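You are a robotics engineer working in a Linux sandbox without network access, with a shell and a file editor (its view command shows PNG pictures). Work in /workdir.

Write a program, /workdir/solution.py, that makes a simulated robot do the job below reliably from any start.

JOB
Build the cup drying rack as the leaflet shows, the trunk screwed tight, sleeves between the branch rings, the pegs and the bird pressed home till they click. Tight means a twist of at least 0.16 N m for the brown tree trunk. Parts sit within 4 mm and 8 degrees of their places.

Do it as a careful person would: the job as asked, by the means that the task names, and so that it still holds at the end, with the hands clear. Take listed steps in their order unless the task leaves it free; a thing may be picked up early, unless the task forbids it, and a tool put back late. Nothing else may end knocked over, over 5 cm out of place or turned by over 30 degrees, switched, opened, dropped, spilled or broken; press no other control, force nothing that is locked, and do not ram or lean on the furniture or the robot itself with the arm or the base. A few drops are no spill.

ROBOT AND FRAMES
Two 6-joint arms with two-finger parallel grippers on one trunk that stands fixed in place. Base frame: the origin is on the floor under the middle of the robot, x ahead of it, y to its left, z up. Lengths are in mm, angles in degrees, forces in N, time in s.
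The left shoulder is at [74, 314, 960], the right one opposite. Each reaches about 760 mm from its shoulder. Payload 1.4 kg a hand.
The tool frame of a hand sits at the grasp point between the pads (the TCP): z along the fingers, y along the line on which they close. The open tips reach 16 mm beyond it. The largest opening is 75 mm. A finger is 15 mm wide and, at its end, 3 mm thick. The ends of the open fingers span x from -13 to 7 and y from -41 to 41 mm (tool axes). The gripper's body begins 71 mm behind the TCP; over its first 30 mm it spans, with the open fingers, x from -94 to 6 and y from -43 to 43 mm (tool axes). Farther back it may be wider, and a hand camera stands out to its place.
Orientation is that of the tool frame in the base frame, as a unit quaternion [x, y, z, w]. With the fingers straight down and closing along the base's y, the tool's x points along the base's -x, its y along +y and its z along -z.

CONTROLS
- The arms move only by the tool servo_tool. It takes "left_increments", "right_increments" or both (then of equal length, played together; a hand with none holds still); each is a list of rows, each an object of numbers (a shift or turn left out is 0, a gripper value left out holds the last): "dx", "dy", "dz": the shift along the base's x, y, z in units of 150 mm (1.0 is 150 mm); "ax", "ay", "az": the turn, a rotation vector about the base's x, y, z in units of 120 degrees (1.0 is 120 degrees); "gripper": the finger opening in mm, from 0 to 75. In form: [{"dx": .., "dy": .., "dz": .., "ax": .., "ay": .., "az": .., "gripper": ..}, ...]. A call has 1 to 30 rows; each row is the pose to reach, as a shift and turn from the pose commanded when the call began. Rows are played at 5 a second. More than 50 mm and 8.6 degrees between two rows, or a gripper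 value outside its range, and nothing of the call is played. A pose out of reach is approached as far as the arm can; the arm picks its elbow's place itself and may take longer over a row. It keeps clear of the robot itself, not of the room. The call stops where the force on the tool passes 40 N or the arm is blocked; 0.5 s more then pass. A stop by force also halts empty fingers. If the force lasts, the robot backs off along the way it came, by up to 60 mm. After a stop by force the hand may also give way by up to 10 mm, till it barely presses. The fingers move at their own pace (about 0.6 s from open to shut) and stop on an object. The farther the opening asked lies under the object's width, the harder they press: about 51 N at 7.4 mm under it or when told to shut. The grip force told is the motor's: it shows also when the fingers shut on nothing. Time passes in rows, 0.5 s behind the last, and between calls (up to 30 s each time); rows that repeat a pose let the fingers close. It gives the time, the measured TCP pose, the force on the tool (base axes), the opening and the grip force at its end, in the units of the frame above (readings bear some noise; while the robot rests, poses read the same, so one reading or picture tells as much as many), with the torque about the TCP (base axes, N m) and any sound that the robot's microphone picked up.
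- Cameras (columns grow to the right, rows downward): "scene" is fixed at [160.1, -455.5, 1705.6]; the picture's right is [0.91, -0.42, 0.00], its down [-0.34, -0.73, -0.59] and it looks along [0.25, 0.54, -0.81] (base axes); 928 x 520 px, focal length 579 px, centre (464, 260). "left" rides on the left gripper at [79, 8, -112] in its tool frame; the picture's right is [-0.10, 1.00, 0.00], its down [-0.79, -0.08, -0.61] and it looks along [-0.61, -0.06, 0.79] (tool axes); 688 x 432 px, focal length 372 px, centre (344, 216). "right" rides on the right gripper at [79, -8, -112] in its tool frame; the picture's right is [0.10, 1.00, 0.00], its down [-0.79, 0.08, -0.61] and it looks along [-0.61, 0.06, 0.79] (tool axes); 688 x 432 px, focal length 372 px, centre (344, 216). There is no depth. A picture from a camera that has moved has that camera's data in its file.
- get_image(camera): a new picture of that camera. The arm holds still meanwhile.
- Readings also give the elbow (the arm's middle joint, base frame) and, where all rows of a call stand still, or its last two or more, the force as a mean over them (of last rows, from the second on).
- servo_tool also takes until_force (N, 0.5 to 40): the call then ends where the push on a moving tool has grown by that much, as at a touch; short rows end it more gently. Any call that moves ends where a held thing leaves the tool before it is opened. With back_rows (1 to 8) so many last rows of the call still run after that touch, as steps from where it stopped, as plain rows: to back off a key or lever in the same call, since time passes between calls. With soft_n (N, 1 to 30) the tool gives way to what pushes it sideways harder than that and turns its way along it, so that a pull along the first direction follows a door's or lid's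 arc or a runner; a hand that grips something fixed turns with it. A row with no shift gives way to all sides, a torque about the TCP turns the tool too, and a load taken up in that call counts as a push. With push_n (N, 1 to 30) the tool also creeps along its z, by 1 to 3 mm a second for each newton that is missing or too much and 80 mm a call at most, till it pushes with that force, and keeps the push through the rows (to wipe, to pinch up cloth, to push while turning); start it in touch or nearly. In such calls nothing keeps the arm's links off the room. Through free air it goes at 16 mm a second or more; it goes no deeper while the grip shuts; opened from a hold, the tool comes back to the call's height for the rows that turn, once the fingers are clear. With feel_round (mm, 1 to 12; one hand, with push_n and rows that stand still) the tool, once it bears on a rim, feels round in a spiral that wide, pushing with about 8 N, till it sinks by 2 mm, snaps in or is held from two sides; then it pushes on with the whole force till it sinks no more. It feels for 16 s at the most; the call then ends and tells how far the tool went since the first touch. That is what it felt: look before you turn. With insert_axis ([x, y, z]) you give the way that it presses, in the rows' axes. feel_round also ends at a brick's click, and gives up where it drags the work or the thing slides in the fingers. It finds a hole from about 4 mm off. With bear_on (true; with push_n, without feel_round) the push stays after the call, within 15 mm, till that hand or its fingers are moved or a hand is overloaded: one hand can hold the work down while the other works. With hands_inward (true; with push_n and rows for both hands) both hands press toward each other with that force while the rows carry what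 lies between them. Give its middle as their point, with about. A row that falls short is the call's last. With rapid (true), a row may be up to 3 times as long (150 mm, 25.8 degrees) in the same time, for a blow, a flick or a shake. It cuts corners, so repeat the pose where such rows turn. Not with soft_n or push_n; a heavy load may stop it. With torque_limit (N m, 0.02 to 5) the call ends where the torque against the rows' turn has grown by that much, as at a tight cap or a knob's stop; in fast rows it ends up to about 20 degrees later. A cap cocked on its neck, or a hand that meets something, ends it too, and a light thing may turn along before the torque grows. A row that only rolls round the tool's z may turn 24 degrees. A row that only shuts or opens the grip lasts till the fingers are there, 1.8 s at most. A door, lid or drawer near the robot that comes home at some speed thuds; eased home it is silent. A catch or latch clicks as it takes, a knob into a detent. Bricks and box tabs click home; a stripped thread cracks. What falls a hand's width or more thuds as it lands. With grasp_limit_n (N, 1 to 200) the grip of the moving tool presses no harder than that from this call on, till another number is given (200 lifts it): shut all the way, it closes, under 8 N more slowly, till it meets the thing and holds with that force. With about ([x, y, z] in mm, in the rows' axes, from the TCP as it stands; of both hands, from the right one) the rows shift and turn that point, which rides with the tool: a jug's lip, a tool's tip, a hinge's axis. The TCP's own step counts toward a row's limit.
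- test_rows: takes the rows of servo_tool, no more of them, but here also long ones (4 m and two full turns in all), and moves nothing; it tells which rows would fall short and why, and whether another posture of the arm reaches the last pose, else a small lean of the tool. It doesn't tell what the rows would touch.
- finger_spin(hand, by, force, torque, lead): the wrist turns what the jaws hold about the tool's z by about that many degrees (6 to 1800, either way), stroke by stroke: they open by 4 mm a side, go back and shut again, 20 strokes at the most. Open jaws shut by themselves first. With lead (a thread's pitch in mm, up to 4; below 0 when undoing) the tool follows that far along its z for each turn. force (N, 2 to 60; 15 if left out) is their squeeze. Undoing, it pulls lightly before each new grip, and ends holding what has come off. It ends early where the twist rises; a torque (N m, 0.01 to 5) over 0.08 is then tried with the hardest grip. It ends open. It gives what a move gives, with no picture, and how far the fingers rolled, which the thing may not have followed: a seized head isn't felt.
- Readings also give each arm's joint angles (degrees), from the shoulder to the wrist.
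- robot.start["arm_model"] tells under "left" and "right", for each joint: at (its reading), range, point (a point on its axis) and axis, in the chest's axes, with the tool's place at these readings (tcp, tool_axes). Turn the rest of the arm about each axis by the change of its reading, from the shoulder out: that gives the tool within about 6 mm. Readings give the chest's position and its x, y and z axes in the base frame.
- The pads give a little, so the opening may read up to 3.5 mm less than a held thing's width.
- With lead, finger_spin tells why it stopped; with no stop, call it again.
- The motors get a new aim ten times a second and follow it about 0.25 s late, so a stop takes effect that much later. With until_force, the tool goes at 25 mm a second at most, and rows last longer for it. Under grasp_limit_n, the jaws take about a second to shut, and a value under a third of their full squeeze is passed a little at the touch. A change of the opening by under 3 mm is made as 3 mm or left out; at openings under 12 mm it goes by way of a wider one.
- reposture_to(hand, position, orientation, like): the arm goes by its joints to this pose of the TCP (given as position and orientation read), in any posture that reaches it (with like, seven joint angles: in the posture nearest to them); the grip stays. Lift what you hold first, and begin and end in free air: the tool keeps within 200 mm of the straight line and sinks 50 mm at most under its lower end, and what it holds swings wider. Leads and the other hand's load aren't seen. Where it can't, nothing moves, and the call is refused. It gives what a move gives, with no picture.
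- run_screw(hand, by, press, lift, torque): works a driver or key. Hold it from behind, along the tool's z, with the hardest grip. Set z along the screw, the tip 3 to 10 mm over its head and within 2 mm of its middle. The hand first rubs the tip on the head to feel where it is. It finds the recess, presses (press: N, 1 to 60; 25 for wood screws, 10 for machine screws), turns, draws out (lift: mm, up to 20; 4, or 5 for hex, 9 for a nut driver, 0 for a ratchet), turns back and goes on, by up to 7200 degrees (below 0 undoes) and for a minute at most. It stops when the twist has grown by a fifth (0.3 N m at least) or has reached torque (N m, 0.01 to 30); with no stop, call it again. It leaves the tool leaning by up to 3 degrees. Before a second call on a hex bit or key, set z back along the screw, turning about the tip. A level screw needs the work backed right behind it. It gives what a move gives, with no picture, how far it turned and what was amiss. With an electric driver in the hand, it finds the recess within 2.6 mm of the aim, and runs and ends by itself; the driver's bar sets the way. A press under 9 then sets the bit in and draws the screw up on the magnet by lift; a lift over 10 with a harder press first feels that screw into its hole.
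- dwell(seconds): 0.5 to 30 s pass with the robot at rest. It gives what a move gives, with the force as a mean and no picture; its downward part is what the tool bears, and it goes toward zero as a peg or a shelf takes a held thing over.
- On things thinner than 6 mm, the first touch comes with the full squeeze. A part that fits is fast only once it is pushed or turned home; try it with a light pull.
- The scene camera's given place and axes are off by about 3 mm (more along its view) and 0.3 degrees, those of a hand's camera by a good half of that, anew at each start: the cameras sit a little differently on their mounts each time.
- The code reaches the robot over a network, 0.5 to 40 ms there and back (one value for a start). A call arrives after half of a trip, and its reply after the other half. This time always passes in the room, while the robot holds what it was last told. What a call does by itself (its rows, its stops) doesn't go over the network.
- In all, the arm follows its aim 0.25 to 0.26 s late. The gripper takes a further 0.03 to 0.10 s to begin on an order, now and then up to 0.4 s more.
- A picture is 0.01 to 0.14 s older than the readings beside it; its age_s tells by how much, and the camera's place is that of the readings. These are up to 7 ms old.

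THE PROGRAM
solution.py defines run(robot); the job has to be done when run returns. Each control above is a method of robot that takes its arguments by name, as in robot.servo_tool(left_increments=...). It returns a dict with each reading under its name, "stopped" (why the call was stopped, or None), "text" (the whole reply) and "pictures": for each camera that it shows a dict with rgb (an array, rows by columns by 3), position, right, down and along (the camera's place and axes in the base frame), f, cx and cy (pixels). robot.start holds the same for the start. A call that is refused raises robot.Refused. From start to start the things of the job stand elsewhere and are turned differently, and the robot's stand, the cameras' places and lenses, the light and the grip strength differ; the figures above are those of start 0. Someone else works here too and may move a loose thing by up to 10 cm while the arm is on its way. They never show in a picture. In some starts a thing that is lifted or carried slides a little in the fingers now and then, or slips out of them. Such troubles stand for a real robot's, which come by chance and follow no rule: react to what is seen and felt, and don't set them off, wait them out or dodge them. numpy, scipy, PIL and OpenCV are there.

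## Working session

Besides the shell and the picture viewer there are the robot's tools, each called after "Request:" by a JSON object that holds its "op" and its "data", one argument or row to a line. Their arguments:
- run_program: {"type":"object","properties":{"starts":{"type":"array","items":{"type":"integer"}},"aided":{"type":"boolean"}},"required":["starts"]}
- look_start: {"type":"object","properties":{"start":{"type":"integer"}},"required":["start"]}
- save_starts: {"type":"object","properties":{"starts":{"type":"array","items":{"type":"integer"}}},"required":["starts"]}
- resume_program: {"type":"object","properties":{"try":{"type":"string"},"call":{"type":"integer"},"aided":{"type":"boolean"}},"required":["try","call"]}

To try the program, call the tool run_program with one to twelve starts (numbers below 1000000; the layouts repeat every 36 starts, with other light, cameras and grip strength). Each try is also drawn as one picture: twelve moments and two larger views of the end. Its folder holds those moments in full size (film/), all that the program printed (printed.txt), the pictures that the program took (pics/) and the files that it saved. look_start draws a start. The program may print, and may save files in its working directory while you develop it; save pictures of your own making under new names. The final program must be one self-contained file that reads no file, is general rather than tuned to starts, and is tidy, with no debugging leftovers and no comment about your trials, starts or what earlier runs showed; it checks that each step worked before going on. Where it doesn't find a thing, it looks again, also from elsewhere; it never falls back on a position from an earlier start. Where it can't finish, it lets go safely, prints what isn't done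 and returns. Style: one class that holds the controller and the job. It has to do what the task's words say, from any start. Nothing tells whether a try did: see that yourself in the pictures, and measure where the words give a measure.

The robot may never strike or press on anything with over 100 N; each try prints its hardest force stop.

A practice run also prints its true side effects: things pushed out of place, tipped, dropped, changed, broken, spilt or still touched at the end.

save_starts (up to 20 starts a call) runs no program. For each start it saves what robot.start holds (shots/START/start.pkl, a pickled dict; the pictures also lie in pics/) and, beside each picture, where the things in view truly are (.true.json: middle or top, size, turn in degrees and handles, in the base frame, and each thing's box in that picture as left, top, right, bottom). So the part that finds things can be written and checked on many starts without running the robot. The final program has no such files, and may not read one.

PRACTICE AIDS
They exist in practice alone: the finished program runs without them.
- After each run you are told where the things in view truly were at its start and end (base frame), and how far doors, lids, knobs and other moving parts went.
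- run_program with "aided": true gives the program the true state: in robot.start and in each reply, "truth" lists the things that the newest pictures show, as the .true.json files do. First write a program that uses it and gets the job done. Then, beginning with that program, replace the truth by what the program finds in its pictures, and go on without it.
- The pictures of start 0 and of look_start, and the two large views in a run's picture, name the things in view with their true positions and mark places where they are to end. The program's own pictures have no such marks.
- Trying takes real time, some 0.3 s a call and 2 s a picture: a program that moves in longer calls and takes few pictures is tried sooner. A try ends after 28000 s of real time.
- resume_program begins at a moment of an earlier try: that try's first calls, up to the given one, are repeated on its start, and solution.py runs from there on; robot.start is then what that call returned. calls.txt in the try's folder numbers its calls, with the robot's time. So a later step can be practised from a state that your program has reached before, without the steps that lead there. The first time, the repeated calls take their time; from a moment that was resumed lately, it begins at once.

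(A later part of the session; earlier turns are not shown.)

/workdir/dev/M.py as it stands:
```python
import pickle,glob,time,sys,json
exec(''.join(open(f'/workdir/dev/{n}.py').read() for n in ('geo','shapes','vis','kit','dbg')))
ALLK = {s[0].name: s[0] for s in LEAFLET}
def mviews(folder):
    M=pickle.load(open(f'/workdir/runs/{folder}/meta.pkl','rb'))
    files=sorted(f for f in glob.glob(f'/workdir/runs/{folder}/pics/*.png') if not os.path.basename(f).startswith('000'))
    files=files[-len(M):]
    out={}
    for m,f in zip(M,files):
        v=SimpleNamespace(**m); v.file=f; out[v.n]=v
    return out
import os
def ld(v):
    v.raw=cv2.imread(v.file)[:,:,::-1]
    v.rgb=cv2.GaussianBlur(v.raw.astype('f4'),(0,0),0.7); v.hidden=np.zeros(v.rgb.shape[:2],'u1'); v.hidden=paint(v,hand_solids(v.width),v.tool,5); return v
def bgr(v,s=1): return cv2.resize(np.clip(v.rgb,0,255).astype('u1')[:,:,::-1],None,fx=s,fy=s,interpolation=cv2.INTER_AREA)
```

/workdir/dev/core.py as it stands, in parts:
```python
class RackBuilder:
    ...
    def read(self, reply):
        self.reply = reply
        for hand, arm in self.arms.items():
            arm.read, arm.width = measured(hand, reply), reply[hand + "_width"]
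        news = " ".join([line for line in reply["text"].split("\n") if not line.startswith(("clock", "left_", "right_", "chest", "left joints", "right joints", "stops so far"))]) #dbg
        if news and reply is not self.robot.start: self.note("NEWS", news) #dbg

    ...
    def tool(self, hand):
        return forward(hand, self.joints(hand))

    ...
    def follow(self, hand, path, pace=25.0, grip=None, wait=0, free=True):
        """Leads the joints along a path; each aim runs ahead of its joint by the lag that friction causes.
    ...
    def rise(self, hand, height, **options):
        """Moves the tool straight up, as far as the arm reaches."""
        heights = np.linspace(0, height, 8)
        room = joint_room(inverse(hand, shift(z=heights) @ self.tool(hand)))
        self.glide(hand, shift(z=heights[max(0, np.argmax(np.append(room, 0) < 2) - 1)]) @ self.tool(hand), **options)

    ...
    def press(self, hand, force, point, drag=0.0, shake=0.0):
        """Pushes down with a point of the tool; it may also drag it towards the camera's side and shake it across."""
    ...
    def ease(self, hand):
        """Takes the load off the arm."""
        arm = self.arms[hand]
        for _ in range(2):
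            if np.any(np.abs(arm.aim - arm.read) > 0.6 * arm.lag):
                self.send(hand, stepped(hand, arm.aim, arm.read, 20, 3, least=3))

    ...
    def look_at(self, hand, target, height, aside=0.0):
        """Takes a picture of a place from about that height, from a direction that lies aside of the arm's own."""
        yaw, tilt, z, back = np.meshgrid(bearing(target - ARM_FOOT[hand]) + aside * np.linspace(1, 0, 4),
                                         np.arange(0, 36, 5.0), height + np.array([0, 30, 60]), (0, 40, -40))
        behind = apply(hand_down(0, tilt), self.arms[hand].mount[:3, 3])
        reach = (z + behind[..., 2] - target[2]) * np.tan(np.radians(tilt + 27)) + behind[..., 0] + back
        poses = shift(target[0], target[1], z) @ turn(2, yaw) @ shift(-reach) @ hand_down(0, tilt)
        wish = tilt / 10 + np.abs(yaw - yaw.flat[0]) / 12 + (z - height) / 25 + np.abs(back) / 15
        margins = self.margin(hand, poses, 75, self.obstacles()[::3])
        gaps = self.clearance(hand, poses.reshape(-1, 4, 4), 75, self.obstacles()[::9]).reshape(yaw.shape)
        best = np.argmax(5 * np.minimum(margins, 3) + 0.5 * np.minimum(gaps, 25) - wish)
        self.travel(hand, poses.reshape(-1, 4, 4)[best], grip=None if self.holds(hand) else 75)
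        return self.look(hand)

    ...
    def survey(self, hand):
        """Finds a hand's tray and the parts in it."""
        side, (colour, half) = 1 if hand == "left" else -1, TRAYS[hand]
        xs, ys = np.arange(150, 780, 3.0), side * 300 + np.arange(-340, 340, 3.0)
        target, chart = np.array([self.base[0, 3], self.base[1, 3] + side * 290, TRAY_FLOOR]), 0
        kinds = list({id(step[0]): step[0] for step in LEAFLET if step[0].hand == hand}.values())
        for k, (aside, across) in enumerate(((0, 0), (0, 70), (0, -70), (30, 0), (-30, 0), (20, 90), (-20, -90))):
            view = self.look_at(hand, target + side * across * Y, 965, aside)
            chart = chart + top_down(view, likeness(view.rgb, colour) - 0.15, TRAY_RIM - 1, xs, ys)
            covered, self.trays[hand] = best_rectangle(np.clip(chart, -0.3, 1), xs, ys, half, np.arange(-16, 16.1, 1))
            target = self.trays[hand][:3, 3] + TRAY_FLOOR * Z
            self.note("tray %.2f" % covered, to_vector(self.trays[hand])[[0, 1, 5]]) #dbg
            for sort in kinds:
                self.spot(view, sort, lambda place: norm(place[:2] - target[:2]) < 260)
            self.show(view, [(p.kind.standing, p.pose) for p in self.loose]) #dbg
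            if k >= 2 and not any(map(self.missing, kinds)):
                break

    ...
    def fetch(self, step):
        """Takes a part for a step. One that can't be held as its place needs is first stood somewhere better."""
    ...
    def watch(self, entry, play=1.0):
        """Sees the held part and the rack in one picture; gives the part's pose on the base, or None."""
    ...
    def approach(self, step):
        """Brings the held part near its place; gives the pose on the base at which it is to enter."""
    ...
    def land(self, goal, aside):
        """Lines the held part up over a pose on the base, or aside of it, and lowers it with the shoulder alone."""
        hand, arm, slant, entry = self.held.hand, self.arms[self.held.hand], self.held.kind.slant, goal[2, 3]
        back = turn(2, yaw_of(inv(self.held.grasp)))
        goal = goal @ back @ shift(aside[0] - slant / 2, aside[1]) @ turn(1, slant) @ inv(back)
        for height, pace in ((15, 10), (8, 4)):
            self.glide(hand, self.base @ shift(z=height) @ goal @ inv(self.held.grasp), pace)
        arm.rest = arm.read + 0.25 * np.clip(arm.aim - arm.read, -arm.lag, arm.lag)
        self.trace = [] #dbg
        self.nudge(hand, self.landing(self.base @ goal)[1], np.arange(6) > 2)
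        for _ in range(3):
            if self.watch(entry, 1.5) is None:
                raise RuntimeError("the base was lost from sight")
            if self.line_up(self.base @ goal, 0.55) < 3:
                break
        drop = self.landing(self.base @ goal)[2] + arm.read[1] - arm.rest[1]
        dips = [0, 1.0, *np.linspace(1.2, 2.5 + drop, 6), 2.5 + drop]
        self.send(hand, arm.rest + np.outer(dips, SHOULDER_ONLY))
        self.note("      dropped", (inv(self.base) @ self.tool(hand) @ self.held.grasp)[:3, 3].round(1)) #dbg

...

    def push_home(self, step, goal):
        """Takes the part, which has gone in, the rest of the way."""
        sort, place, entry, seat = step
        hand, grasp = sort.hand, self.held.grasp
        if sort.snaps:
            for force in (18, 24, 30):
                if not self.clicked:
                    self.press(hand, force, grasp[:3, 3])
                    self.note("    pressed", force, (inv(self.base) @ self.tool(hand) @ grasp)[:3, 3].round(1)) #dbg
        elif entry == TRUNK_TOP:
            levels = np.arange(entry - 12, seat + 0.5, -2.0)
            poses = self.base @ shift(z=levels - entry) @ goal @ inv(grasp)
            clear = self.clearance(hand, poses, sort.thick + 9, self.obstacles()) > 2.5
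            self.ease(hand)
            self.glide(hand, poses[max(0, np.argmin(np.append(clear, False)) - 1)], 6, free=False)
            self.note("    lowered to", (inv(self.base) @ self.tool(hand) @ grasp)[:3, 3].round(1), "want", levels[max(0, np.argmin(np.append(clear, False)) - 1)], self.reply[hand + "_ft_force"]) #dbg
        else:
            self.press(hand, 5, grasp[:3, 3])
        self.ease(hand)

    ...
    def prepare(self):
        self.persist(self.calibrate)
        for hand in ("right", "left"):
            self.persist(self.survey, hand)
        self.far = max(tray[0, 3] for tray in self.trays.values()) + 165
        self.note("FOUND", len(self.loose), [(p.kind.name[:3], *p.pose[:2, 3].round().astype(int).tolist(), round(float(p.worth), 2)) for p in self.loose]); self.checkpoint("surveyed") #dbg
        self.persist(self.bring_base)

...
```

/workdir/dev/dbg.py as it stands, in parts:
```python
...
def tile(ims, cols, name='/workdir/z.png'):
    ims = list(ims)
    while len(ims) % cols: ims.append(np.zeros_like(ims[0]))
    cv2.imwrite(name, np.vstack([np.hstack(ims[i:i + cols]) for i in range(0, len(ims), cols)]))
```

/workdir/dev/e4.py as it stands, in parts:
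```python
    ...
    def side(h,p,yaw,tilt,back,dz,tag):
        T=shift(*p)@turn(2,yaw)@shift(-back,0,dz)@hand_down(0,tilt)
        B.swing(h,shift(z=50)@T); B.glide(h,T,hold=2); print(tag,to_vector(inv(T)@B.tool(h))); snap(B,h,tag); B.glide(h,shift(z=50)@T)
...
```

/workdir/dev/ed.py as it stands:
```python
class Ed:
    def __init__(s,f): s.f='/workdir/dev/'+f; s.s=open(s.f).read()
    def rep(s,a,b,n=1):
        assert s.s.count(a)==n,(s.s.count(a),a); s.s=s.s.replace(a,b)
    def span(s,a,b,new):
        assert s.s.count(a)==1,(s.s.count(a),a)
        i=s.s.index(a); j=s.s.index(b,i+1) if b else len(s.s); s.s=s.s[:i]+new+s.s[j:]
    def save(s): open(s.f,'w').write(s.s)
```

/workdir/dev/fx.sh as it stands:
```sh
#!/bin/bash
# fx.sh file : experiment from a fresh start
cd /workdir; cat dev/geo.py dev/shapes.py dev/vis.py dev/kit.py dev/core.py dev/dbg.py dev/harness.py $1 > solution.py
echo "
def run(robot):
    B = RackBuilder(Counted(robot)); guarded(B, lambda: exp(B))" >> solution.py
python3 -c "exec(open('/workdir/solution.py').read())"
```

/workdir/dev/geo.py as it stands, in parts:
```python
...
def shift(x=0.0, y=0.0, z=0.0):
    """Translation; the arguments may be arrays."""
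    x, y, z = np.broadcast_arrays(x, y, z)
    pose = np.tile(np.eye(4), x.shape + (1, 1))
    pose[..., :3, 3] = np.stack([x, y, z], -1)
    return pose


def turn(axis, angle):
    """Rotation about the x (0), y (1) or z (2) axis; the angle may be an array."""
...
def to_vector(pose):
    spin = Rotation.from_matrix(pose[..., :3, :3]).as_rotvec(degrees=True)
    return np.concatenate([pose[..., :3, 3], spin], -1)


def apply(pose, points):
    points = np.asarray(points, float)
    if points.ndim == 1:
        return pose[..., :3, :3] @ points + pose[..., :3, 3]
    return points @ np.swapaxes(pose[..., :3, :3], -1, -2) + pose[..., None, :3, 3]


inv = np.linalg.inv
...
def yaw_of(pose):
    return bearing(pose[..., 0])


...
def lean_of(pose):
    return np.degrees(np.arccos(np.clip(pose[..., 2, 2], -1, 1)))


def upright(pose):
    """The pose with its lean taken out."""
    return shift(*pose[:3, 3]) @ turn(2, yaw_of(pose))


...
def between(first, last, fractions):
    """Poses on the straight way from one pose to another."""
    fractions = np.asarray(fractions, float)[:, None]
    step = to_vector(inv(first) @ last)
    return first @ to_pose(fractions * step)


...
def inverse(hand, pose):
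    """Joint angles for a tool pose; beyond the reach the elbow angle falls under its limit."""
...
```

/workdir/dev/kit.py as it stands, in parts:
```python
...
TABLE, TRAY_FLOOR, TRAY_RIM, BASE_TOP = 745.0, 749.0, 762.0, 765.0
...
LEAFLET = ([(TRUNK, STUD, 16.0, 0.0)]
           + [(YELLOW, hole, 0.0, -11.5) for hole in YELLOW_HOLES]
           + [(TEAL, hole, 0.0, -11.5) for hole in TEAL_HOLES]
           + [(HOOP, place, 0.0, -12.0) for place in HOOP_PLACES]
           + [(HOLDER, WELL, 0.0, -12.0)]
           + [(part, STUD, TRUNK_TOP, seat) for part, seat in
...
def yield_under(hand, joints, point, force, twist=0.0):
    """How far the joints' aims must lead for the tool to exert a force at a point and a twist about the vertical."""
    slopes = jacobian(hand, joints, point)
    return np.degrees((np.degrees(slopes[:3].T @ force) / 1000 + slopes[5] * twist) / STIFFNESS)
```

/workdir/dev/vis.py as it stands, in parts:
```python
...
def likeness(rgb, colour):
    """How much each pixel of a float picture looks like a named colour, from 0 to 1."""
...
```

```bash
cd /workdir/dev; cat > /tmp/e.py <<'E'
exec(open('ed.py').read())
e=Ed('core.py')
e.rep("likeness(view.rgb, colour) - 0.15, TRAY_RIM","likeness(view.rgb, colour) - 0.04, TRAY_RIM")
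e.rep("np.clip(chart, -0.3, 1)","np.clip(chart, -0.08, 1)")
e.rep("np.arange(0, 36, 5.0), height + np.array([0, 30, 60]), (0, 40, -40))","np.arange(-15, 36, 5.0), height + np.array([0, 30, 60]), (0, 40, -40, -90))")
e.rep("wish = tilt / 10 +","wish = np.abs(tilt) / 10 +")
e.rep("    def push_home(self, step, goal):",'''    def stand_up(self, force, drag):
        """Turns the held part upright about its foot, which goes on pressing down and towards the camera's side."""
        hand, grasp = self.held.hand, self.held.grasp
        pose = self.tool(hand) @ grasp
        push = apply(turn(2, yaw_of(self.tool(hand))), (drag, 0, -force))
        path = inverse(hand, between(pose, upright(pose), np.linspace(0, 1, 7)[1:]) @ inv(grasp))
        self.follow(hand, [joints + yield_under(hand, joints, grasp[:3, 3], push) for joints in path], 9, free=False)

    def push_home(self, step, goal):''')
e.rep("shift(aside[0] - slant / 2, aside[1])","shift(aside[0] - 2.5 * (slant > 0), aside[1])")
e.save()
E
python3 /tmp/e.py
cat > e22.py <<'E'

def exp(B):
    B.prepare()
    step = LEAFLET[13]; sort, place, entry, seat = step; h = sort.hand
    B.fetch(step); goal = B.approach(step); foot = B.held.grasp[:3, 3]
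    def at():
        p = inv(B.base) @ B.tool(h) @ B.held.grasp
        return np.append(turn(2, yaw_of(B.base) - yaw_of(B.tool(h)))[:3, :3] @ (p[:3, 3] - (*place, 0)), lean_of(p))
    for aside in ((0, 0), (0, 1.5), (-1.5, -1.5), (1.5, 1), (-2, 2)):
        for slant in (6, 10, 14):
            sort.slant = slant
            try:
                B.land(goal, aside); out = [at()]; b0 = B.base
                B.press(h, 3, foot, 2.5); out.append(at())
                B.stand_up(3, 1.5); out.append(at())
                B.press(h, 6, foot); out.append(at())
                B.watch(entry, 3); out.append(at())
                B.note('RES', slant, aside, *[o.round(1) for o in out])
            except (RuntimeError, B.robot.Refused) as t: B.note('RES', slant, aside, t)
            B.ease(h); B.rise(h, 20, pace=5); B.base_doubt = None; B.watch(entry, 4); B.note('  base moved', to_vector(inv(b0) @ B.base).round(1))
E
./fx.sh dev/e22.py
```

```text
(no output)
```

Request:
{"op": "run_program", "data": {
  "starts": [14,19,4,8]
}}

```text
start 14: the program ran to its end; ended at 443 s after 285 calls; force stops 0; side effects: dryer cup is still touched; picture: runs/038_start14/film.png
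truly, at the start (base frame, mm): green rack base middle [459.0, 124.0, 763.0], turned 105.0 degrees; white plate hoop middle [406.0, 460.0, 784.0], turned -90.0 degrees; white plate hoop middle [406.0, 420.0, 784.0], turned -90.0 degrees; white plate hoop middle [406.0, 380.0, 784.0], turned -90.0 degrees; white plate hoop middle [406.0, 340.0, 784.0], turned -90.0 degrees; blue spoon holder middle [367.0, -96.0, 775.0], turned 89.0 degrees; large green branch ring middle [562.0, -115.0, 762.0], turned 89.0 degrees; brown trunk sleeve middle [412.0, -202.0, 759.0], turned 89.0 degrees; medium orange branch ring middle [460.0, -108.0, 762.0], turned 89.0 degrees; brown trunk sleeve middle [411.0, -257.0, 759.0], turned 89.0 degrees; small pink branch ring middle [477.0, -209.0, 762.0], turned -144.0 degrees; short yellow peg middle [526.0, 475.0, 780.0], turned 90.0 degrees; short yellow peg middle [526.0, 425.0, 780.0], turned 90.0 degrees; short yellow peg middle [526.0, 375.0, 780.0], turned 90.0 degrees; short yellow peg middle [526.0, 325.0, 780.0], turned 90.0 degrees; tall teal peg middle [576.0, 475.0, 803.0], turned 90.0 degrees
truly, at the end (base frame, mm): green rack base middle [407.0, 118.0, 763.0], turned 59.0 degrees; white plate hoop middle [406.0, 460.0, 784.0], turned -90.0 degrees; white plate hoop middle [406.0, 420.0, 784.0], turned -90.0 degrees; white plate hoop middle [406.0, 380.0, 784.0], turned -90.0 degrees; white plate hoop middle [406.0, 340.0, 784.0], turned -90.0 degrees; blue spoon holder middle [455.0, 104.0, 796.0], turned 98.0 degrees; large green branch ring middle [562.0, -115.0, 762.0], turned 89.0 degrees; brown trunk sleeve middle [412.0, -202.0, 759.0], turned 89.0 degrees; medium orange branch ring middle [460.0, -108.0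, 762.0], turned 89.0 degrees; brown trunk sleeve middle [411.0, -257.0, 759.0], turned 89.0 degrees; small pink branch ring middle [477.0, -209.0, 762.0], turned -144.0 degrees; short yellow peg middle [526.0, 475.0, 780.0], turned 90.0 degrees; short yellow peg middle [526.0, 425.0, 780.0], turned 90.0 degrees; short yellow peg middle [526.0, 375.0, 780.0], turned 90.0 degrees; short yellow peg middle [526.0, 325.0, 780.0], turned 90.0 degrees; tall teal peg middle [576.0, 475.0, 803.0], turned 90.0 degrees
seated 0 calls 285 real 508

start 19: the program ran to its end; ended at 430 s after 278 calls; force stops 0; side effects: dryer cup is still touched; picture: runs/038_start19/film.png
truly, at the start (base frame, mm): green rack base middle [520.0, 53.0, 763.0], turned -2.0 degrees; white plate hoop middle [463.0, 434.0, 784.0], turned -97.0 degrees; white plate hoop middle [458.0, 395.0, 784.0], turned -97.0 degrees; blue spoon holder middle [425.0, -135.0, 775.0], turned 88.0 degrees; large green branch ring middle [619.0, -158.0, 762.0], turned 88.0 degrees; brown trunk sleeve middle [468.0, -242.0, 759.0], turned 88.0 degrees; medium orange branch ring middle [517.0, -149.0, 762.0], turned 88.0 degrees; brown trunk sleeve middle [466.0, -297.0, 759.0], turned 88.0 degrees; small pink branch ring middle [537.0, -270.0, 762.0], turned 88.0 degrees; short yellow peg middle [584.0, 435.0, 780.0], turned 83.0 degrees; short yellow peg middle [578.0, 385.0, 780.0], turned 83.0 degrees; short yellow peg middle [572.0, 336.0, 780.0], turned 83.0 degrees; short yellow peg middle [566.0, 286.0, 780.0], turned 83.0 degrees; tall teal peg middle [633.0, 429.0, 803.0], turned 83.0 degrees; tall teal peg middle [627.0, 380.0, 803.0], turned 83.0 degrees; tall teal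 peg middle [622.0, 330.0, 803.0], turned 83.0 degrees
truly, at the end (base frame, mm): green rack base middle [442.0, 81.0, 763.0], turned 50.0 degrees; white plate hoop middle [463.0, 434.0, 784.0], turned -97.0 degrees; white plate hoop middle [458.0, 395.0, 784.0], turned -97.0 degrees; white plate hoop middle [453.0, 355.0, 784.0], turned -97.0 degrees; white plate hoop middle [449.0, 315.0, 784.0], turned -97.0 degrees; blue spoon holder middle [487.0, 59.0, 798.0], turned 106.0 degrees; large green branch ring middle [619.0, -158.0, 762.0], turned 88.0 degrees; brown trunk sleeve middle [468.0, -242.0, 759.0], turned 88.0 degrees; brown trunk sleeve middle [466.0, -297.0, 759.0], turned 88.0 degrees; short yellow peg middle [584.0, 435.0, 780.0], turned 83.0 degrees; short yellow peg middle [578.0, 385.0, 780.0], turned 83.0 degrees; short yellow peg middle [572.0, 336.0, 780.0], turned 83.0 degrees; short yellow peg middle [566.0, 286.0, 780.0], turned 83.0 degrees; tall teal peg middle [633.0, 429.0, 803.0], turned 83.0 degrees; tall teal peg middle [627.0, 380.0, 803.0], turned 83.0 degrees; tall teal peg middle [622.0, 330.0, 803.0], turned 83.0 degrees
seated 0 calls 278 real 489

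start 4: the program ran to its end; ended at 434 s after 290 calls; force stops 0; side effects: dryer cup is still touched; picture: runs/038_start4/film.png
truly, at the start (base frame, mm): green rack base middle [360.0, 2.0, 763.0], turned -2.0 degrees; white plate hoop middle [309.0, 336.0, 784.0], turned -98.0 degrees; white plate hoop middle [304.0, 297.0, 784.0], turned -98.0 degrees; white plate hoop middle [298.0, 257.0, 784.0], turned -98.0 degrees; white plate hoop middle [292.0, 217.0, 784.0], turned -98.0 degrees; blue spoon holder middle [278.0, -214.0, 775.0], turned 80.0 degrees; large green branch ring middle [469.0, -283.0, 762.0], turned 178.0 degrees; brown trunk sleeve middle [306.0, -326.0, 759.0], turned 80.0 degrees; medium orange branch ring middle [368.0, -241.0, 762.0], turned 80.0 degrees; brown trunk sleeve middle [296.0, -380.0, 759.0], turned 80.0 degrees; small pink branch ring middle [370.0, -363.0, 762.0], turned 80.0 degrees; short yellow peg middle [430.0, 333.0, 780.0], turned 82.0 degrees; short yellow peg middle [423.0, 284.0, 780.0], turned 82.0 degrees; short yellow peg middle [416.0, 235.0, 780.0], turned 82.0 degrees; short yellow peg middle [408.0, 185.0, 780.0], turned 82.0 degrees; tall teal peg middle [480.0, 326.0, 803.0], turned 82.0 degrees
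truly, at the end (base frame, mm): green rack base middle [371.0, -14.0, 763.0], turned 39.0 degrees; white plate hoop middle [309.0, 336.0, 784.0], turned -98.0 degrees; white plate hoop middle [304.0, 297.0, 784.0], turned -98.0 degrees; white plate hoop middle [298.0, 257.0, 784.0], turned -98.0 degrees; white plate hoop middle [292.0, 217.0, 784.0], turned -98.0 degrees; blue spoon holder middle [411.0, -45.0, 798.0], turned 93.0 degrees; large green branch ring middle [469.0, -283.0, 762.0], turned 178.0 degrees; brown trunk sleeve middle [306.0, -326.0, 759.0], turned 80.0 degrees; medium orange branch ring middle [368.0, -241.0, 762.0], turned 80.0 degrees; brown trunk sleeve middle [296.0, -380.0, 759.0], turned 80.0 degrees; small pink branch ring middle [370.0, -363.0, 762.0], turned 80.0 degrees; short yellow peg middle [430.0, 333.0, 780.0], turned 82.0 degrees; short yellow peg middle [423.0, 284.0, 780.0], turned 82.0 degrees; short yellow peg middle [416.0, 235.0, 780.0], turned 82.0 degrees; short yellow peg middle [408.0, 185.0, 780.0], turned 82.0 degrees; tall teal peg middle [480.0, 326.0, 803.0], turned 82.0 degrees
seated 0 calls 290 real 495

start 8: the program ran to its end; ended at 453 s after 299 calls; force stops 0; side effects: dryer cup is still touched; picture: runs/038_start8/film.png
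truly, at the start (base frame, mm): green rack base middle [488.0, 10.0, 763.0], turned -171.0 degrees; white plate hoop middle [394.0, 361.0, 784.0], turned -92.0 degrees; white plate hoop middle [393.0, 321.0, 784.0], turned -92.0 degrees; white plate hoop middle [391.0, 281.0, 784.0], turned -92.0 degrees; white plate hoop middle [390.0, 241.0, 784.0], turned -92.0 degrees; blue spoon holder middle [344.0, -188.0, 775.0], turned 90.0 degrees; large green branch ring middle [539.0, -201.0, 762.0], turned 90.0 degrees; brown trunk sleeve middle [392.0, -292.0, 759.0], turned 90.0 degrees; medium orange branch ring middle [437.0, -197.0, 762.0], turned 90.0 degrees; brown trunk sleeve middle [382.0, -335.0, 759.0], turned 10.0 degrees; small pink branch ring middle [462.0, -317.0, 762.0], turned 90.0 degrees; short yellow peg middle [515.0, 372.0, 780.0], turned 88.0 degrees; short yellow peg middle [513.0, 322.0, 780.0], turned 88.0 degrees; short yellow peg middle [511.0, 272.0, 780.0], turned 88.0 degrees; short yellow peg middle [510.0, 222.0, 780.0], turned 88.0 degrees; tall teal peg middle [565.0, 370.0, 803.0], turned 88.0 degrees
truly, at the end (base frame, mm): green rack base middle [380.0, 21.0, 763.0], turned 50.0 degrees; white plate hoop middle [394.0, 361.0, 784.0], turned -92.0 degrees; white plate hoop middle [393.0, 321.0, 784.0], turned -92.0 degrees; white plate hoop middle [391.0, 281.0, 784.0], turned -92.0 degrees; white plate hoop middle [390.0, 241.0, 784.0], turned -92.0 degrees; blue spoon holder middle [425.0, -1.0, 796.0], turned 112.0 degrees; large green branch ring middle [539.0, -201.0, 762.0], turned 90.0 degrees; brown trunk sleeve middle [392.0, -292.0, 759.0], turned 90.0 degrees; medium orange branch ring middle [437.0, -197.0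, 762.0], turned 90.0 degrees; brown trunk sleeve middle [382.0, -335.0, 759.0], turned 10.0 degrees; small pink branch ring middle [462.0, -317.0, 762.0], turned 90.0 degrees; short yellow peg middle [515.0, 372.0, 780.0], turned 88.0 degrees; short yellow peg middle [513.0, 322.0, 780.0], turned 88.0 degrees; short yellow peg middle [511.0, 272.0, 780.0], turned 88.0 degrees; short yellow peg middle [510.0, 222.0, 780.0], turned 88.0 degrees; tall teal peg middle [565.0, 370.0, 803.0], turned 88.0 degrees
seated 0 calls 299 real 485
```

```bash
cd /workdir; for s in 14 19 4 8; do echo == $s; grep -h RES runs/038_start$s/log.txt | sed 's/  */ /g; s/\[ /[/g' | sort -k3,3n -s | cut -d' ' -f3- | cut -c1-200; done
```

```text
== 14
RES 6 (0, 0) [-1.4 -0.8 -4.4 5.3] [-0.3 -0.6 -7.5 5. ] [1. -1.7 -14.1 0.9] [0.2 -1.3 -15.1 0.8] [-3.5 -0.8 -13.7 0.6]
RES 6 (0, 1.5) [-1. 1. -1.1 6.1] [0.3 0.1 -2.2 5.8] [1.5 -0.7 -4.7 0.8] [0. -1.2 -5.6 0.6] [-2.2 -0.3 -3.8 0.5]
RES 6 (-1.5, -1.5) [-3. -1.7 -0.6 5.8] [-0. -1.7 -3. 5.2] [1.1 -2.2 -3.8 0.8] [0.6 -1.7 -4.6 0.9] [-1.4 -1.2 -2.7 0.5]
RES 6 (1.5, 1) [-0.4 0.1 -0.5 5.7] [0.8 -0.6 -1.3 5.4] [8.6 -1.2 -3.6 1.8] [8.7 -0.5 -4.1 1.8] [7.4 0.4 -2.2 1.7]
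RES 6 (-2, 2) [-4.4 1.6 0.4 6. ] [-1.3 1. -3.2 5.2] [3.5 0.6 -4. 1.3] [3.3 1.1 -4.3 1.3] [1. 2.3 -2.4 0.9]
RES 10 (0, 0) [-1.8 -0.7 -3.5 9.6] [-0.6 -1.3 -4.9 9.3] [1.2 -2.4 -13.5 1.1] [-0. -1.8 -16. 1. ] [-2.1 -1.1 -13.4 0.4]
RES 10 (0, 1.5) [-1.8 0.9 0.8 9.5] [-0. 0.5 -0.8 9. ] [1.3 0.2 -3.5 0.5] [0.3 0.1 -4.1 0.4] [-1.7 0.8 -2.3 0.4]
RES 10 (-1.5, -1.5) [-3.2 -2. 0.8 9.8] [-0.6 -1.7 -1.5 9.3] [0.2 -2.4 -7. 0.7] [-0.5 -2.6 -10.8 0.6] [-2.3 -0.9 -9.4 0.3]
RES 10 (1.5, 1) [-0.7 0.9 0.7 9.8] [0.7 -0.2 -0.3 9.5] [1. -0.8 -10.1 0.8] [-0.5 -1.8 -15.4 0.7] [-2.6 0.3 -13.5 0.3]
RES 10 (-2, 2) [-3.4 2.5 -0.8 9.5] [-1.7 1.7 -3. 9.1] [0.6 0.8 -3.5 0.9] [0.5 1.2 -3.9 0.8] [-1.8 2.5 -2. 0.2]
RES 14 (0, 0) [-2. -0.6 -2.1 13.8] [-0.9 -1.4 -3.5 13.6] [1.4 -1.8 -12.9 1. ] [-0.1 -1.6 -15.9 0.8] [-2. -1. -13.3 0.6]
RES 14 (0, 1.5) [-3.1 1.4 0.6 14.2] [-1.2 1.1 -1. 13.7] [0.5 -0.1 -7.4 0.7] [-0.6 -0.3 -13.2 0.6] [-2.3 -0. -11.3 0.5]
RES 14 (-1.5, -1.5) [-2.2 -1.5 -2.4 13.4] [-0.6 -1.3 -3.8 13. ] [1.1 0.4 -12.8 0.7] [-0.1 0.6 -15.5 0.6] [-2. -1.2 -13.4 0.5]
RES 14 (1.5, 1) [-1.1 -0. 0.9 13.6] [0. -0.5 -0.2 13.3] [1.4 -0.3 -11.5 0.6] [-0.1 -0.4 -15.8 0.4] [-1.9 -0.7 -13.5 0.4]
RES 14 (-2, 2) [-3.6 1.7 -2. 13.7] [-1.7 0.8 -3.6 13.3] [0.8 -1.6 -14.6 1. ] [-0.2 -1.1 -15.7 1.1] [-4.3 -0.2 -14.2 0.7]
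== 19
RES 6 (0, 0) [-1.1 -1. -3.6 5.4] [0.3 -0.2 -7.8 5. ] [0.4 -1.5 -13.7 0.3] [0.3 -1.2 -14.8 0.3] [-2. -1.4 -13.3 0.4]
RES 6 (0, 1.5) [-1.3 1.8 -2.4 5.6] [0.3 1.1 -3.2 5.3] [0.6 -0.1 -8. 0.4] [-0.1 -0.1 -14.3 0.4] [-2.5 0.7 -13.3 0.3]
RES 6 (-1.5, -1.5) [-3.3 -2.5 -0.7 5.8] [0.2 -1.3 -3.4 5. ] [0.9 -2.5 -9.5 0.7] [-0. -2. -14.2 0.9] [-2. -1.6 -13.3 1. ]
RES 6 (1.5, 1) [-0.3 0.7 -0.7 5.6] [1.1 -0.5 -1.8 5.4] [0.8 -0.2 -3.7 0.3] [-0.1 -0. -13.6 0.3] [-2.4 0.8 -12.6 0.2]
RES 6 (-2, 2) [-3. 1.5 -2.2 5.4] [-0. 0.5 -3.6 4.8] [0.3 -0.4 -10.4 0.5] [-0.3 -0.7 -14.4 0.4] [-2.3 0.7 -13.3 0.3]
RES 10 (0, 0) [-1. 0. -3.9 9.2] [0.2 -0.8 -5.3 8.9] [0.7 -2.5 -13.2 0.4] [-0.2 -2. -15.2 0.3] [-2.6 -0.1 -13.5 0.4]
RES 10 (0, 1.5) [-1.8 1.5 -0.5 9.5] [-0.5 1.2 -1.1 9.2] [-0.6 0.3 -7.7 0.3] [-1.1 -0.1 -14.4 0.4] [-2.7 0.6 -13.4 0.5]
RES 10 (-1.5, -1.5) [-2.7 -1.5 -2.2 9.7] [-0.6 -1.3 -3.5 9.3] [0.2 -2. -11.4 0.5] [-0.6 -1.6 -14.5 0.5] [-1.9 -1.7 -13.3 0.8]
RES 10 (1.5, 1) [-1.7 0.8 -1.6 9.7] [-0.3 -0. -2.9 9.4] [0.4 0.2 -10.8 0.5] [-0.6 -0. -15. 0.4] [-2.6 0.5 -13.4 0.2]
RES 10 (-2, 2) [-2.8 2.2 -1.8 9.6] [-0.5 1.2 -3.2 9.2] [0.1 0.2 -12.4 0.4] [-0.8 -0. -14.8 0.3] [-2.5 0.7 -13.3 0.4]
RES 14 (0, 0) [-1.7 0.9 -1.4 13.3] [-0.4 0.7 -2.3 13.1] [0.3 -0.6 -10. 0.3] [-0.9 -0.5 -14.7 0.3] [-2.1 -1. -13.3 0.6]
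RES 14 (0, 1.5) [-1.6 1.1 -0.4 13.4] [-0.3 0.7 -1.4 13.1] [0.1 -1.7 -10.2 0.3] [-0.9 -1.4 -14.6 0.4] [-2.6 0.6 -13.4 0.6]
RES 14 (-1.5, -1.5) [-2.2 -1.7 -4.1 13.1] [-0.8 -1.4 -5.2 12.8] [0. -2.7 -14.2 0.6] [-0.7 -2. -14.8 0.5] [-1.9 -1.6 -13.3 0.7]
RES 14 (1.5, 1) [-1.1 1. 1. 13.8] [-0.1 0.9 0.5 13.6] [-0.1 -1.1 -8.1 0.5] [-1.3 -0.9 -14.5 0.6] [-2.2 -0.2 -13.2 0.5]
RES 14 (-2, 2) [-3.6 2.1 -1.6 13.4] [-2. 1.7 -2.5 13.1] [0.1 0.4 -14.1 0.9] [-0.9 0.3 -15. 0.7] [-2.4 0.3 -13.3 0.3]
== 4
RES 6 (0, 0) [-0.5 -0.2 -6.3 4.7] [2. 0.2 -11.6 4. ] [2.2 -0.2 -12.7 0.2] [0.6 -0.8 -12.9 0.4] [0.6 0.3 -11.8 0.5]
RES 6 (0, 1.5) [-0.4 0.9 -5.1 4.6] [2.2 0.9 -8.4 3.9] [2.4 2.2 -12.9 0.3] [0.6 1.4 -13.2 0.5] [0.4 0.8 -11.9 0.7]
RES 6 (-1.5, -1.5) [-1.3 -1.9 -4.4 5. ] [2.2 -1.3 -6.2 4.2] [2.7 -1.5 -12.1 0.4] [0.9 -0.7 -13.4 0.2] [-0.2 -1.2 -12.1 0.3]
RES 6 (1.5, 1) [-0.2 0.4 -0.9 5.4] [2.1 -0. -1.5 4.9] [2.4 0.2 -5.1 0.4] [0.3 0. -12.6 0.4] [0.6 0.8 -11.7 0.3]
RES 6 (-2, 2) [-3.2 2.3 -1.6 5.2] [2. 1.5 -6.6 3.9] [2.4 2.6 -12.7 0.3] [0.7 2.2 -13.5 0.1] [0.4 0.9 -12. 0.4]
RES 10 (0, 0) [-0.4 -0.1 -5.2 8.2] [1.7 0.1 -8.6 7.6] [2.7 1.5 -12.9 0.2] [0.8 1. -13.2 0.3] [-0.1 -0.5 -12.1 0.4]
RES 10 (0, 1.5) [-0.4 1.2 -3.9 8.4] [2. 1.6 -5.9 7.9] [2.4 2. -12.7 0.2] [0.5 2.1 -13.5 0.3] [0.4 0.7 -12. 0.5]
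RES 10 (-1.5, -1.5) [-2.6 -1.9 -2.1 8.9] [1.5 -1.3 -4.3 8. ] [2.5 -1.4 -10.9 0.1] [0.7 -1. -13.2 0.2] [-0.2 -1.1 -12.2 0.4]
RES 10 (1.5, 1) [-0.7 1.4 -2.2 9.4] [1.2 1.7 -4.5 8.9] [2.1 2.6 -12.3 0.4] [0.1 2.2 -13.4 0.2] [0.3 1. -11.9 0.3]
RES 10 (-2, 2) [-3.4 2.2 -1.2 9. ] [1.2 1.4 -4.6 8. ] [2.3 1.9 -11.1 0.5] [0.3 1.9 -13.2 0.2] [0.6 0.9 -11.7 0.2]
RES 14 (0, 0) [-0.8 -0.2 -3.7 12.8] [0.9 -0. -5.4 12.4] [2.4 0.2 -12.8 0.4] [0.4 0. -13.1 0.2] [0.6 -0.2 -11.8 0.3]
RES 14 (0, 1.5) [-1.1 1.5 -1.7 13.3] [0.6 1.5 -2.5 12.9] [1.7 2.3 -9.9 0.4] [-0.2 2.1 -13.1 0.2] [0.6 0.7 -11.7 0.3]
RES 14 (-1.5, -1.5) [-1.3 -0.9 -4.3 13. ] [1. -0.4 -5.6 12.5] [2.3 -0.1 -12.4 0.2] [0.2 0. -13.4 0.2] [0.6 -1. -11.9 0.4]
RES 14 (1.5, 1) [-0.7 0.5 -2.4 13.3] [0.5 0.6 -3.3 13. ] [2. 1.5 -11.4 0.4] [0.1 1.5 -13. 0.3] [0.6 0.9 -11.8 0.3]
RES 14 (-2, 2) [-3.6 1.7 -2. 13.3] [0.5 1.8 -6.7 12.3] [1.8 2.7 -12.8 0.4] [-0. 2.5 -13.4 0.3] [0.5 0.8 -11.9 0.2]
== 8
RES 6 (0, 0) [-0.4 0.5 -3.5 5.2] [2.4 0.5 -7.1 4.6] [2.4 -0.8 -12.3 0.4] [0.4 -0.8 -12.9 0.1] [0.2 -0.7 -12. 0.3]
RES 6 (0, 1.5) [-1.6 1.5 -1.7 5.6] [1.8 1.1 -2.6 5. ] [1.9 0.3 -10.4 0.6] [0.3 -0.1 -13. 0.4] [-0.2 0.6 -12. 0.6]
RES 6 (-1.5, -1.5) [-3.2 -2.1 0.4 5.8] [2.2 -0.5 -1.9 4.7] [1.9 -0.6 -8.6 0.4] [0.3 -1. -12.6 0.4] [0.3 -0.7 -11.8 0.7]
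RES 6 (1.5, 1) [0.3 1.6 -0.4 4.8] [2.2 0.3 -0.8 4.5] [2. 1. -2.6 0.4] [0. 0.3 -12.6 0.4] [-0.1 1. -12. 0.1]
RES 6 (-2, 2) [-3.4 1. -0.1 5.4] [0.5 2.1 -1.4 4.6] [1.9 1. -2.7 0.4] [0.1 -0.1 -11.1 0.2] [-0.1 0.9 -10.2 0.3]
RES 10 (0, 0) [-0.9 1.3 -1.9 8.8] [1. 1.2 -2.6 8.4] [1.5 -0.8 -10.9 0.7] [-0.2 -1.3 -13. 0.3] [-0.2 0. -12.1 0.3]
RES 10 (0, 1.5) [-0.9 0.5 -2.4 9. ] [1.3 1.4 -3.3 8.6] [1.6 -0.1 -10.8 0.5] [-0.2 0.9 -13.3 0.4] [-0.1 0.6 -12. 0.7]
RES 10 (-1.5, -1.5) [-2.9 -2.1 -2. 9. ] [1.2 -1.2 -3.7 8.3] [2.1 -0.4 -11.6 0.3] [0.3 -0.8 -13.1 0.2] [0.2 -0.8 -12.1 0.2]
RES 10 (1.5, 1) [-0.8 0.8 -2.2 9.2] [1.3 0.1 -3.1 8.8] [2. -0.6 -11.5 0.7] [0.2 -1.1 -12.9 0.4] [0.1 -0.3 -12. 0.4]
RES 10 (-2, 2) [-4. 1.9 -0.6 9.4] [0.9 1. -1.7 8.4] [1.6 0.1 -5.3 0.7] [0.1 0.3 -12.9 0.6] [-0.1 0.9 -11.9 0.5]
RES 14 (0, 0) [-0.8 0.6 -3.6 12.6] [0.6 1.1 -5. 12.3] [1.8 -0. -12.4 0.4] [0.3 -0.8 -12.9 0.3] [0.1 -0.4 -12. 0.4]
RES 14 (0, 1.5) [-2.3 1.6 -0.8 13.5] [0.7 1.3 -2.1 12.9] [1.2 0.8 -11.1 0.6] [-0.2 0.1 -13.3 0.4] [-0.2 0.9 -12.1 0.5]
RES 14 (-1.5, -1.5) [-1. -1.8 -3.8 12.7] [1. -0.9 -5.6 12.3] [2.3 -0.4 -12.7 0.6] [0.5 -2. -13.2 0.2] [0.2 -0.7 -12.1 0.1]
RES 14 (1.5, 1) [-1. 0.5 -0.7 13.5] [0.9 0.3 -1.7 13.1] [1.3 0.6 -8.4 0.6] [-0.2 -0.7 -12.9 0.4] [0.1 0.5 -11.9 0.3]
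RES 14 (-2, 2) [-3.7 1.8 -0.9 13.3] [0.2 0.8 -3.1 12.4] [1.4 1. -11.2 1. ] [-0.3 0.4 -12.9 0.6] [0.1 0.4 -11.9 0.6]
```

```bash
cd /workdir; grep -h "CHECK " runs/036_start*/log.txt | grep -v "peg\|hoop" | sed 's/  */ /g' | cut -d' ' -f3- | sort | cut -c1-95 | sed 's/click.*//' ; grep -h "lowered to" runs/036_start1[14]*/log.txt | cut -c1-120; grep -h "CHECK " runs/036_start*/log.txt | grep peg | grep -c "click False"
```

```text
CHECK bird 0.86/89 [-0. -0.3 5.8] lean 0.6 yaw 0.0 
CHECK bird 0.95/99 [ 0.2 -0. 1.2] lean 0.6 yaw -0.1 
CHECK bird 0.98/105 [-0.2 0.4 1.9] lean 0.2 yaw 0.9 
CHECK green ring 0.32/131 [0.6 0. 2.8] lean 0.6 yaw 8.9 
CHECK green ring 0.38/142 [ 0.2 -0.5 -0.1] lean 0.7 yaw 13.8 
CHECK green ring 0.55/220 [ 0.9 -0. 0.6] lean 1.1 yaw -0.8 
CHECK green ring 0.56/220 [ 0.7 -0.1 -0.9] lean 0.5 yaw 10.3 
CHECK green ring 0.59/231 [0.7 0.6 2. ] lean 1.4 yaw 13.1 
CHECK green ring 0.66/249 [ 1.5 -0. 1.1] lean 0.7 yaw -0.3 
CHECK green ring 0.84/308 [ 1. -0.1 -0.6] lean 0.3 yaw 0.8 
CHECK holder 0.61/122 [-0.4 -0.8 0.9] lean 0.3 yaw 0.2 
CHECK holder 0.62/122 [-0.5 0. 0.4] lean 1.0 yaw -0.0 
CHECK holder 0.67/126 [-0.2 0.6 0.1] lean 0.4 yaw -0.2 
CHECK holder 0.68/133 [-0.4 -0.4 -0.1] lean 0.6 yaw -0.4 
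CHECK holder 0.74/139 [-0.7 0.7 0.7] lean 0.9 yaw -0.0 
CHECK orange ring 0.21/61 [-0.1 -0.2 -4.1] lean 0.3 yaw 6.2 
CHECK orange ring 0.58/208 [-1. -0.3 0.8] lean 0.9 yaw 2.1 
CHECK orange ring 0.83/289 [-1.4 -0.2 3.3] lean 0.6 yaw 0.3 
CHECK orange ring 0.85/259 [-1. -0.6 3.6] lean 0.9 yaw -1.0 
CHECK orange ring 0.85/300 [-1.2 -0.2 2.9] lean 0.5 yaw 0.4 
CHECK orange ring 0.88/295 [-1.3 -0.2 3.3] lean 0.4 yaw -0.0 
CHECK orange ring 0.88/303 [-1.4 -0.8 3.2] lean 0.5 yaw 0.0 
CHECK pink ring 0.03/8 [-0.1 0.2 -3.6] lean 0.4 yaw 3.6 
CHECK pink ring 0.74/225 [ 0.2 -0.3 2. ] lean 0.4 yaw 0.4 
CHECK pink ring 0.78/238 [-0.7 -0.8 1.8] lean 0.6 yaw -0.5 
CHECK pink ring 0.79/246 [-0.3 -0. 2.1] lean 0.7 yaw -0.1 
CHECK pink ring 0.81/220 [-0.6 -0.2 2.3] lean 1.2 yaw 0.2 
CHECK pink ring 0.85/262 [-0.5 -0.6 2.6] lean 0.4 yaw 0.4 
CHECK sleeve 0.62/69 [-0.2 -0.1 -1. ] lean 1.3 yaw 0.1 
CHECK sleeve 0.64/66 [-0.3 0.1 -1.9] lean 0.5 yaw -0.1 
CHECK sleeve 0.64/71 [-0.3 0.3 -0.3] lean 0.2 yaw 0.1 
CHECK sleeve 0.65/72 [ 0.1 0.2 -0. ] lean 1.4 yaw 0.0 
CHECK sleeve 0.65/72 [0.1 0.6 0.2] lean 1.3 yaw -0.0 
CHECK sleeve 0.68/75 [0.2 0.1 1.1] lean 1.2 yaw 0.0 
CHECK sleeve 0.69/72 [ 0.3 -0.1 0.6] lean 0.3 yaw -0.0 
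CHECK sleeve 0.69/77 [-0.3 0.1 -0.5] lean 0.8 yaw -0.0 
CHECK sleeve 0.71/78 [-0.1 0. 1.3] lean 0.4 yaw 0.0 
CHECK sleeve 0.72/81 [0.1 0.4 2.3] lean 1.5 yaw 0.1 
CHECK sleeve 0.72/83 [0.2 0.3 1.3] lean 0.8 yaw -0.1 
CHECK sleeve 0.74/81 [0.1 0.1 2.7] lean 1.9 yaw -0.2 
 582     lowered to [18.2 36.7 83.7] want 82.0 [-1.2, 0.6, 1.0]
 618     lowered to [16.2 36.7 96.4] want 94.0 [4.6, 5.1, 0.8]
 644     lowered to [ 13.1  36.5 117.2] want 114.0 [6.4, 5.2, 2.1]
 670     lowered to [ 17.2  36.8 126.4] want 126.0 [5.7, 6.3, 1.9]
 698     lowered to [ 13.2  35.9 149. ] want 146.0 [4.9, 6.1, 2.5]
 677     lowered to [14.6 35.3 81.7] want 82.0 [0.5, 2.0, 1.8]
 723     lowered to [17.3 36.4 97.4] want 94.0 [0.3, 1.8, 2.4]
 774     lowered to [ 13.2  35.7 117.8] want 114.0 [3.2, 7.3, 2.3]
 806     lowered to [ 22.1  37.6 143.8] want 126.0 [2.9, 5.5, 2.6]
 843     lowered to [ 15.   36.4 147.8] want 146.0 [6.5, 8.3, 2.7]
0
```

```bash
cd /workdir; grep -n "" runs/036_start11/log.txt | sed -n '/step 14/,/step 16/p' | cut -d: -f2- | sed 's/  */ /g' | cut -c1-230; grep -h "stroke\|screw" runs/036_start11/log.txt | cut -c1-110
```

```text
 561 CHECKPOINT step 14 t=1022
 561 take green ring [ 630. -189. 748.] worth 10.2 tilt 30 [11. 63. 60. 27. 0. 0.]
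 563 seen 0.91/335 [ 0.4 -2.5 -0.5 0.2 0.5 -0.1]
 566 grip 26.6 off [-2.6 -1.2 -1.8 -0. -0.5 -0. ] moved [ 0.1 -0.1 0.5]
 569 lifted held 0.82/238 wide 0.83/243 by [ 0.9 -0.3 1.3 1.5 -0.6 3.9] sw 0.3
 569 enter margin 11.9 [47. 34. 69. 46. 0. -1.]
 571 at [ 14. 34.8 196.8] lean 1.1 held 0.74/215 wide 0.79/232 by [ 0.1 0.2 -0.2 0.6 -0.1 0. ] sw -0.1 base 1.00/22 tru 0.99/88 by [ 1.2 1.6 2.5 0.2 -0.2 0. ]
 575 at [ 14.2 35.3 179.4] lean 0.1 held 0.75/217 wide 0.78/230 by [-0.1 0. 0.1 -0.1 0.1 -0.1] sw -0.1 base 1.00/21 tru 0.98/100 by [-0.9 -1.1 0.6 -0.1 0. 0.1]
 576 lined up in 1 [ 0. 0.5 -0. ] from 0.8 [[nan, 0.1, -0.0]]
 577 dropped [ 13.8 35.4 169.5]
 580 at [ 17.6 36.6 158.1] lean 2.2 held 0.74/215 wide 0.75/220 by [ 0. -0. -0. -0. 0.1 -0. ] sw -0.1 base 1.00/25 tru 0.96/108 by [-2.4 -1.1 0.5 -0.1 -0. 0.5]
 580 IN green ring attempt 0 bias [ -3.6 -0.2 -13.9]
 582 lowered to [18.2 36.7 83.7] want 82.0 [-1.2, 0.6, 1.0]
 586 CHECK green ring 0.66/249 [ 1.5 -0. 1.1] lean 0.7 yaw -0.3 click False base 0.00/0 tru 1.00/129 by [-0. 0.1 0.6 0. -0. -0. ]
 586 CHECKPOINT step 15 t=1063
 586 take sleeve [ 482. -335. 749.] worth 10.2 tilt 30 [ -5. 33. 117. 0. 0. 0.]
 588 seen 0.88/98 [ 1.5 -2.3 -2. -0.2 -1.1 0. ]
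 591 grip 20.7 off [1.6 1.3 0.8 0.2 0.4 0. ] moved [ 0.9 -0.2 0.3]
 594 lifted held 0.67/49 wide 0.78/56 by [-0.1 0.5 0.1 0.1 -0.4 -0. ] sw -0.3
 594 enter margin 9.2 [47. 35. 64. 51. -0. -1.]
 596 at [ 13.1 36.8 197. ] lean 1.1 held 0.81/58 wide 0.93/66 SLID by [ 4.7 -0.1 -2.5 -0.3 -1.1 0.2] sw 0.5 base 1.00/13 tru 0.97/88 gre 0.83/136 by [ 5. 1.1 -0.5 0. 0.1 0.2]
 600 at [ 14.1 37.6 178.2] lean 0.2 held 0.90/63 wide 0.90/63 by [ 0.1 -0. -0. -0.2 -0.1 0.1] sw 0.5 base 1.00/24 tru 0.99/74 gre 0.83/172 by [ 0.2 -1.6 0.5 -0. -0.1 -0.3]
 601 lined up in 1 [-0.3 0.2 -0.2] from 1.6 [[nan, 0.3, nan]]
 602 dropped [ 14.1 35.4 170.2]
 605 at [ 14.9 35. 170.3] lean 1.2 held 0.97/70 wide 0.99/71 by [-0.2 0.1 0.1 0.1 0. -0. ] sw 0.5 base 1.00/21 tru 0.97/63 gre 0.87/195 by [-1.5 -0.1 -0.4 -0. 0.1 0.3]
 605 MISS sleeve 0
 610 at [ 14.8 36.1 178.5] lean 0.3 held 0.93/66 wide 0.93/66 by [ 2.7 -0.1 -1.7 -0.1 -0.1 0. ] sw 0.5 base 1.00/18 tru 0.99/76 gre 0.85/173 by [ 0.1 -0.2 0.1 -0. -0.1 0. ]
 612 lined up in 2 [-0.1 -0.4 0.1] from 0.6 [[-0.5, nan, nan], [-0.1, nan, nan]]
 613 dropped [ 14.4 36.5 168.9]
 616 at [ 15.1 36.2 154.7] lean 2.7 held 0.89/63 wide 0.90/64 by [ 2.4 -0.1 -1.6 0.2 -0.1 -0.1] sw 0.4 base 1.00/30 tru 0.95/54 gre 0.86/272 by [-1.2 0. -0.4 -0.1 0.2 0.3]
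 616 IN sleeve attempt 1 bias [ -1.1 -0.1 -17.3]
 618 lowered to [16.2 36.7 96.4] want 94.0 [4.6, 5.1, 0.8]
 622 CHECK sleeve 0.71/78 [-0.1 0. 1.3] lean 0.4 yaw 0.0 click False base 1.00/24 tru 0.89/98 gre 0.86/268 by [ 3.8 0.5 -0.4 -0. -0.4 0. ]
 622 CHECKPOINT step 16 t=1119
  94 screw 40.0 104.0 21 13.283754034178779
 100   stroke 0.84 [12.4 35.4  5.5] twist 0.06 w 10.4 base 1.00/46 by [ 2.  -0.7 -0.  -0.  -0.   0.5]
 103   stroke 0.83 [12.5 35.4  5. ] twist 0.03 w 10.4 base 1.00/47 by [-0.2 -0.2 -0.1 -0.   0.   0. ]
 106   stroke 0.84 [12.6 35.7  4.4] twist 0.03 w 10.4 base 1.00/49 by [ 0.8  0.  -0.  -0.  -0.  -0.2]
 109   stroke 0.82 [12.6 35.7  4. ] twist 0.07 w 10.6 base 1.00/50 by [ 0.5  0.5 -0.1 -0.  -0.  -0.3]
 112   stroke 0.82 [12.8 35.7  3.6] twist 0.08 w 10.6 base 1.00/50 by [ 0.1  0.4 -0.1 -0.  -0.  -0.2]
 115   stroke 0.87 [12.8 35.6  3.2] twist 0.07 w 10.6 base 1.00/50 by [ 0.6 -0.1 -0.1 -0.  -0.  -0.2]
 118   stroke 0.84 [12.7 35.6  2.8] twist 0.05 w 10.6 base 1.00/50 by [ 0.2  0.2 -0.  -0.  -0.  -0. ]
 121   stroke 0.84 [12.6 35.4  2.5] twist 0.04 w 10.6 base 1.00/50 by [ 0.3  0.3 -0.  -0.  -0.  -0.1]
 124   stroke 0.84 [12.8 35.4  2. ] twist 0.10 w 10.6 base 1.00/51 by [ 0.  -0.3 -0.1 -0.  -0.  -0.1]
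 127   stroke 0.82 [12.7 35.6  1.6] twist 0.04 w 10.6 base 1.00/51 by [ 0.3  0.2 -0.  -0.  -0.  -0. ]
 130   stroke 0.83 [12.8 35.2  1.3] twist 0.05 w 10.6 base 1.00/51 by [-0.1  0.5 -0.1  0.  -0.  -0.2]
 133   stroke 0.84 [12.8 35.3  0.9] twist 0.33 w 10.4 base 1.00/51 by [ 0.2 -0.3 -0.  -0.  -0.  -0.1]
 136   stroke 0.81 [12.9 35.5  0.4] twist 0.34 w 9.5 base 1.00/54 by [ 0.4  1.6 -0.1 -0.  -0.  -1.2]
```

```bash
cd /workdir; cat > /tmp/a.py <<'E'
exec(open('/workdir/dev/M.py').read())
ims=[]
for F in ('036_start11','036_start5'):
    V=mviews(F)
    ns=[int(l.split()[0]) for l in open(f'/workdir/runs/{F}/log.txt') if 'CHECK ' in l and ('ring' in l or 'bird' in l)]
    for n in ns[:1]+ns[-2:]:
        im=cv2.imread(f'/workdir/runs/{F}/o{n:04d}.jpg'); raw=cv2.imread(V[n].file)
        ims.append(cv2.resize(raw[:260,194:494],None,fx=1.6,fy=1.6,interpolation=cv2.INTER_CUBIC))
tile(ims,3)
E
python3 /tmp/a.py
```

```text
(no output)
```

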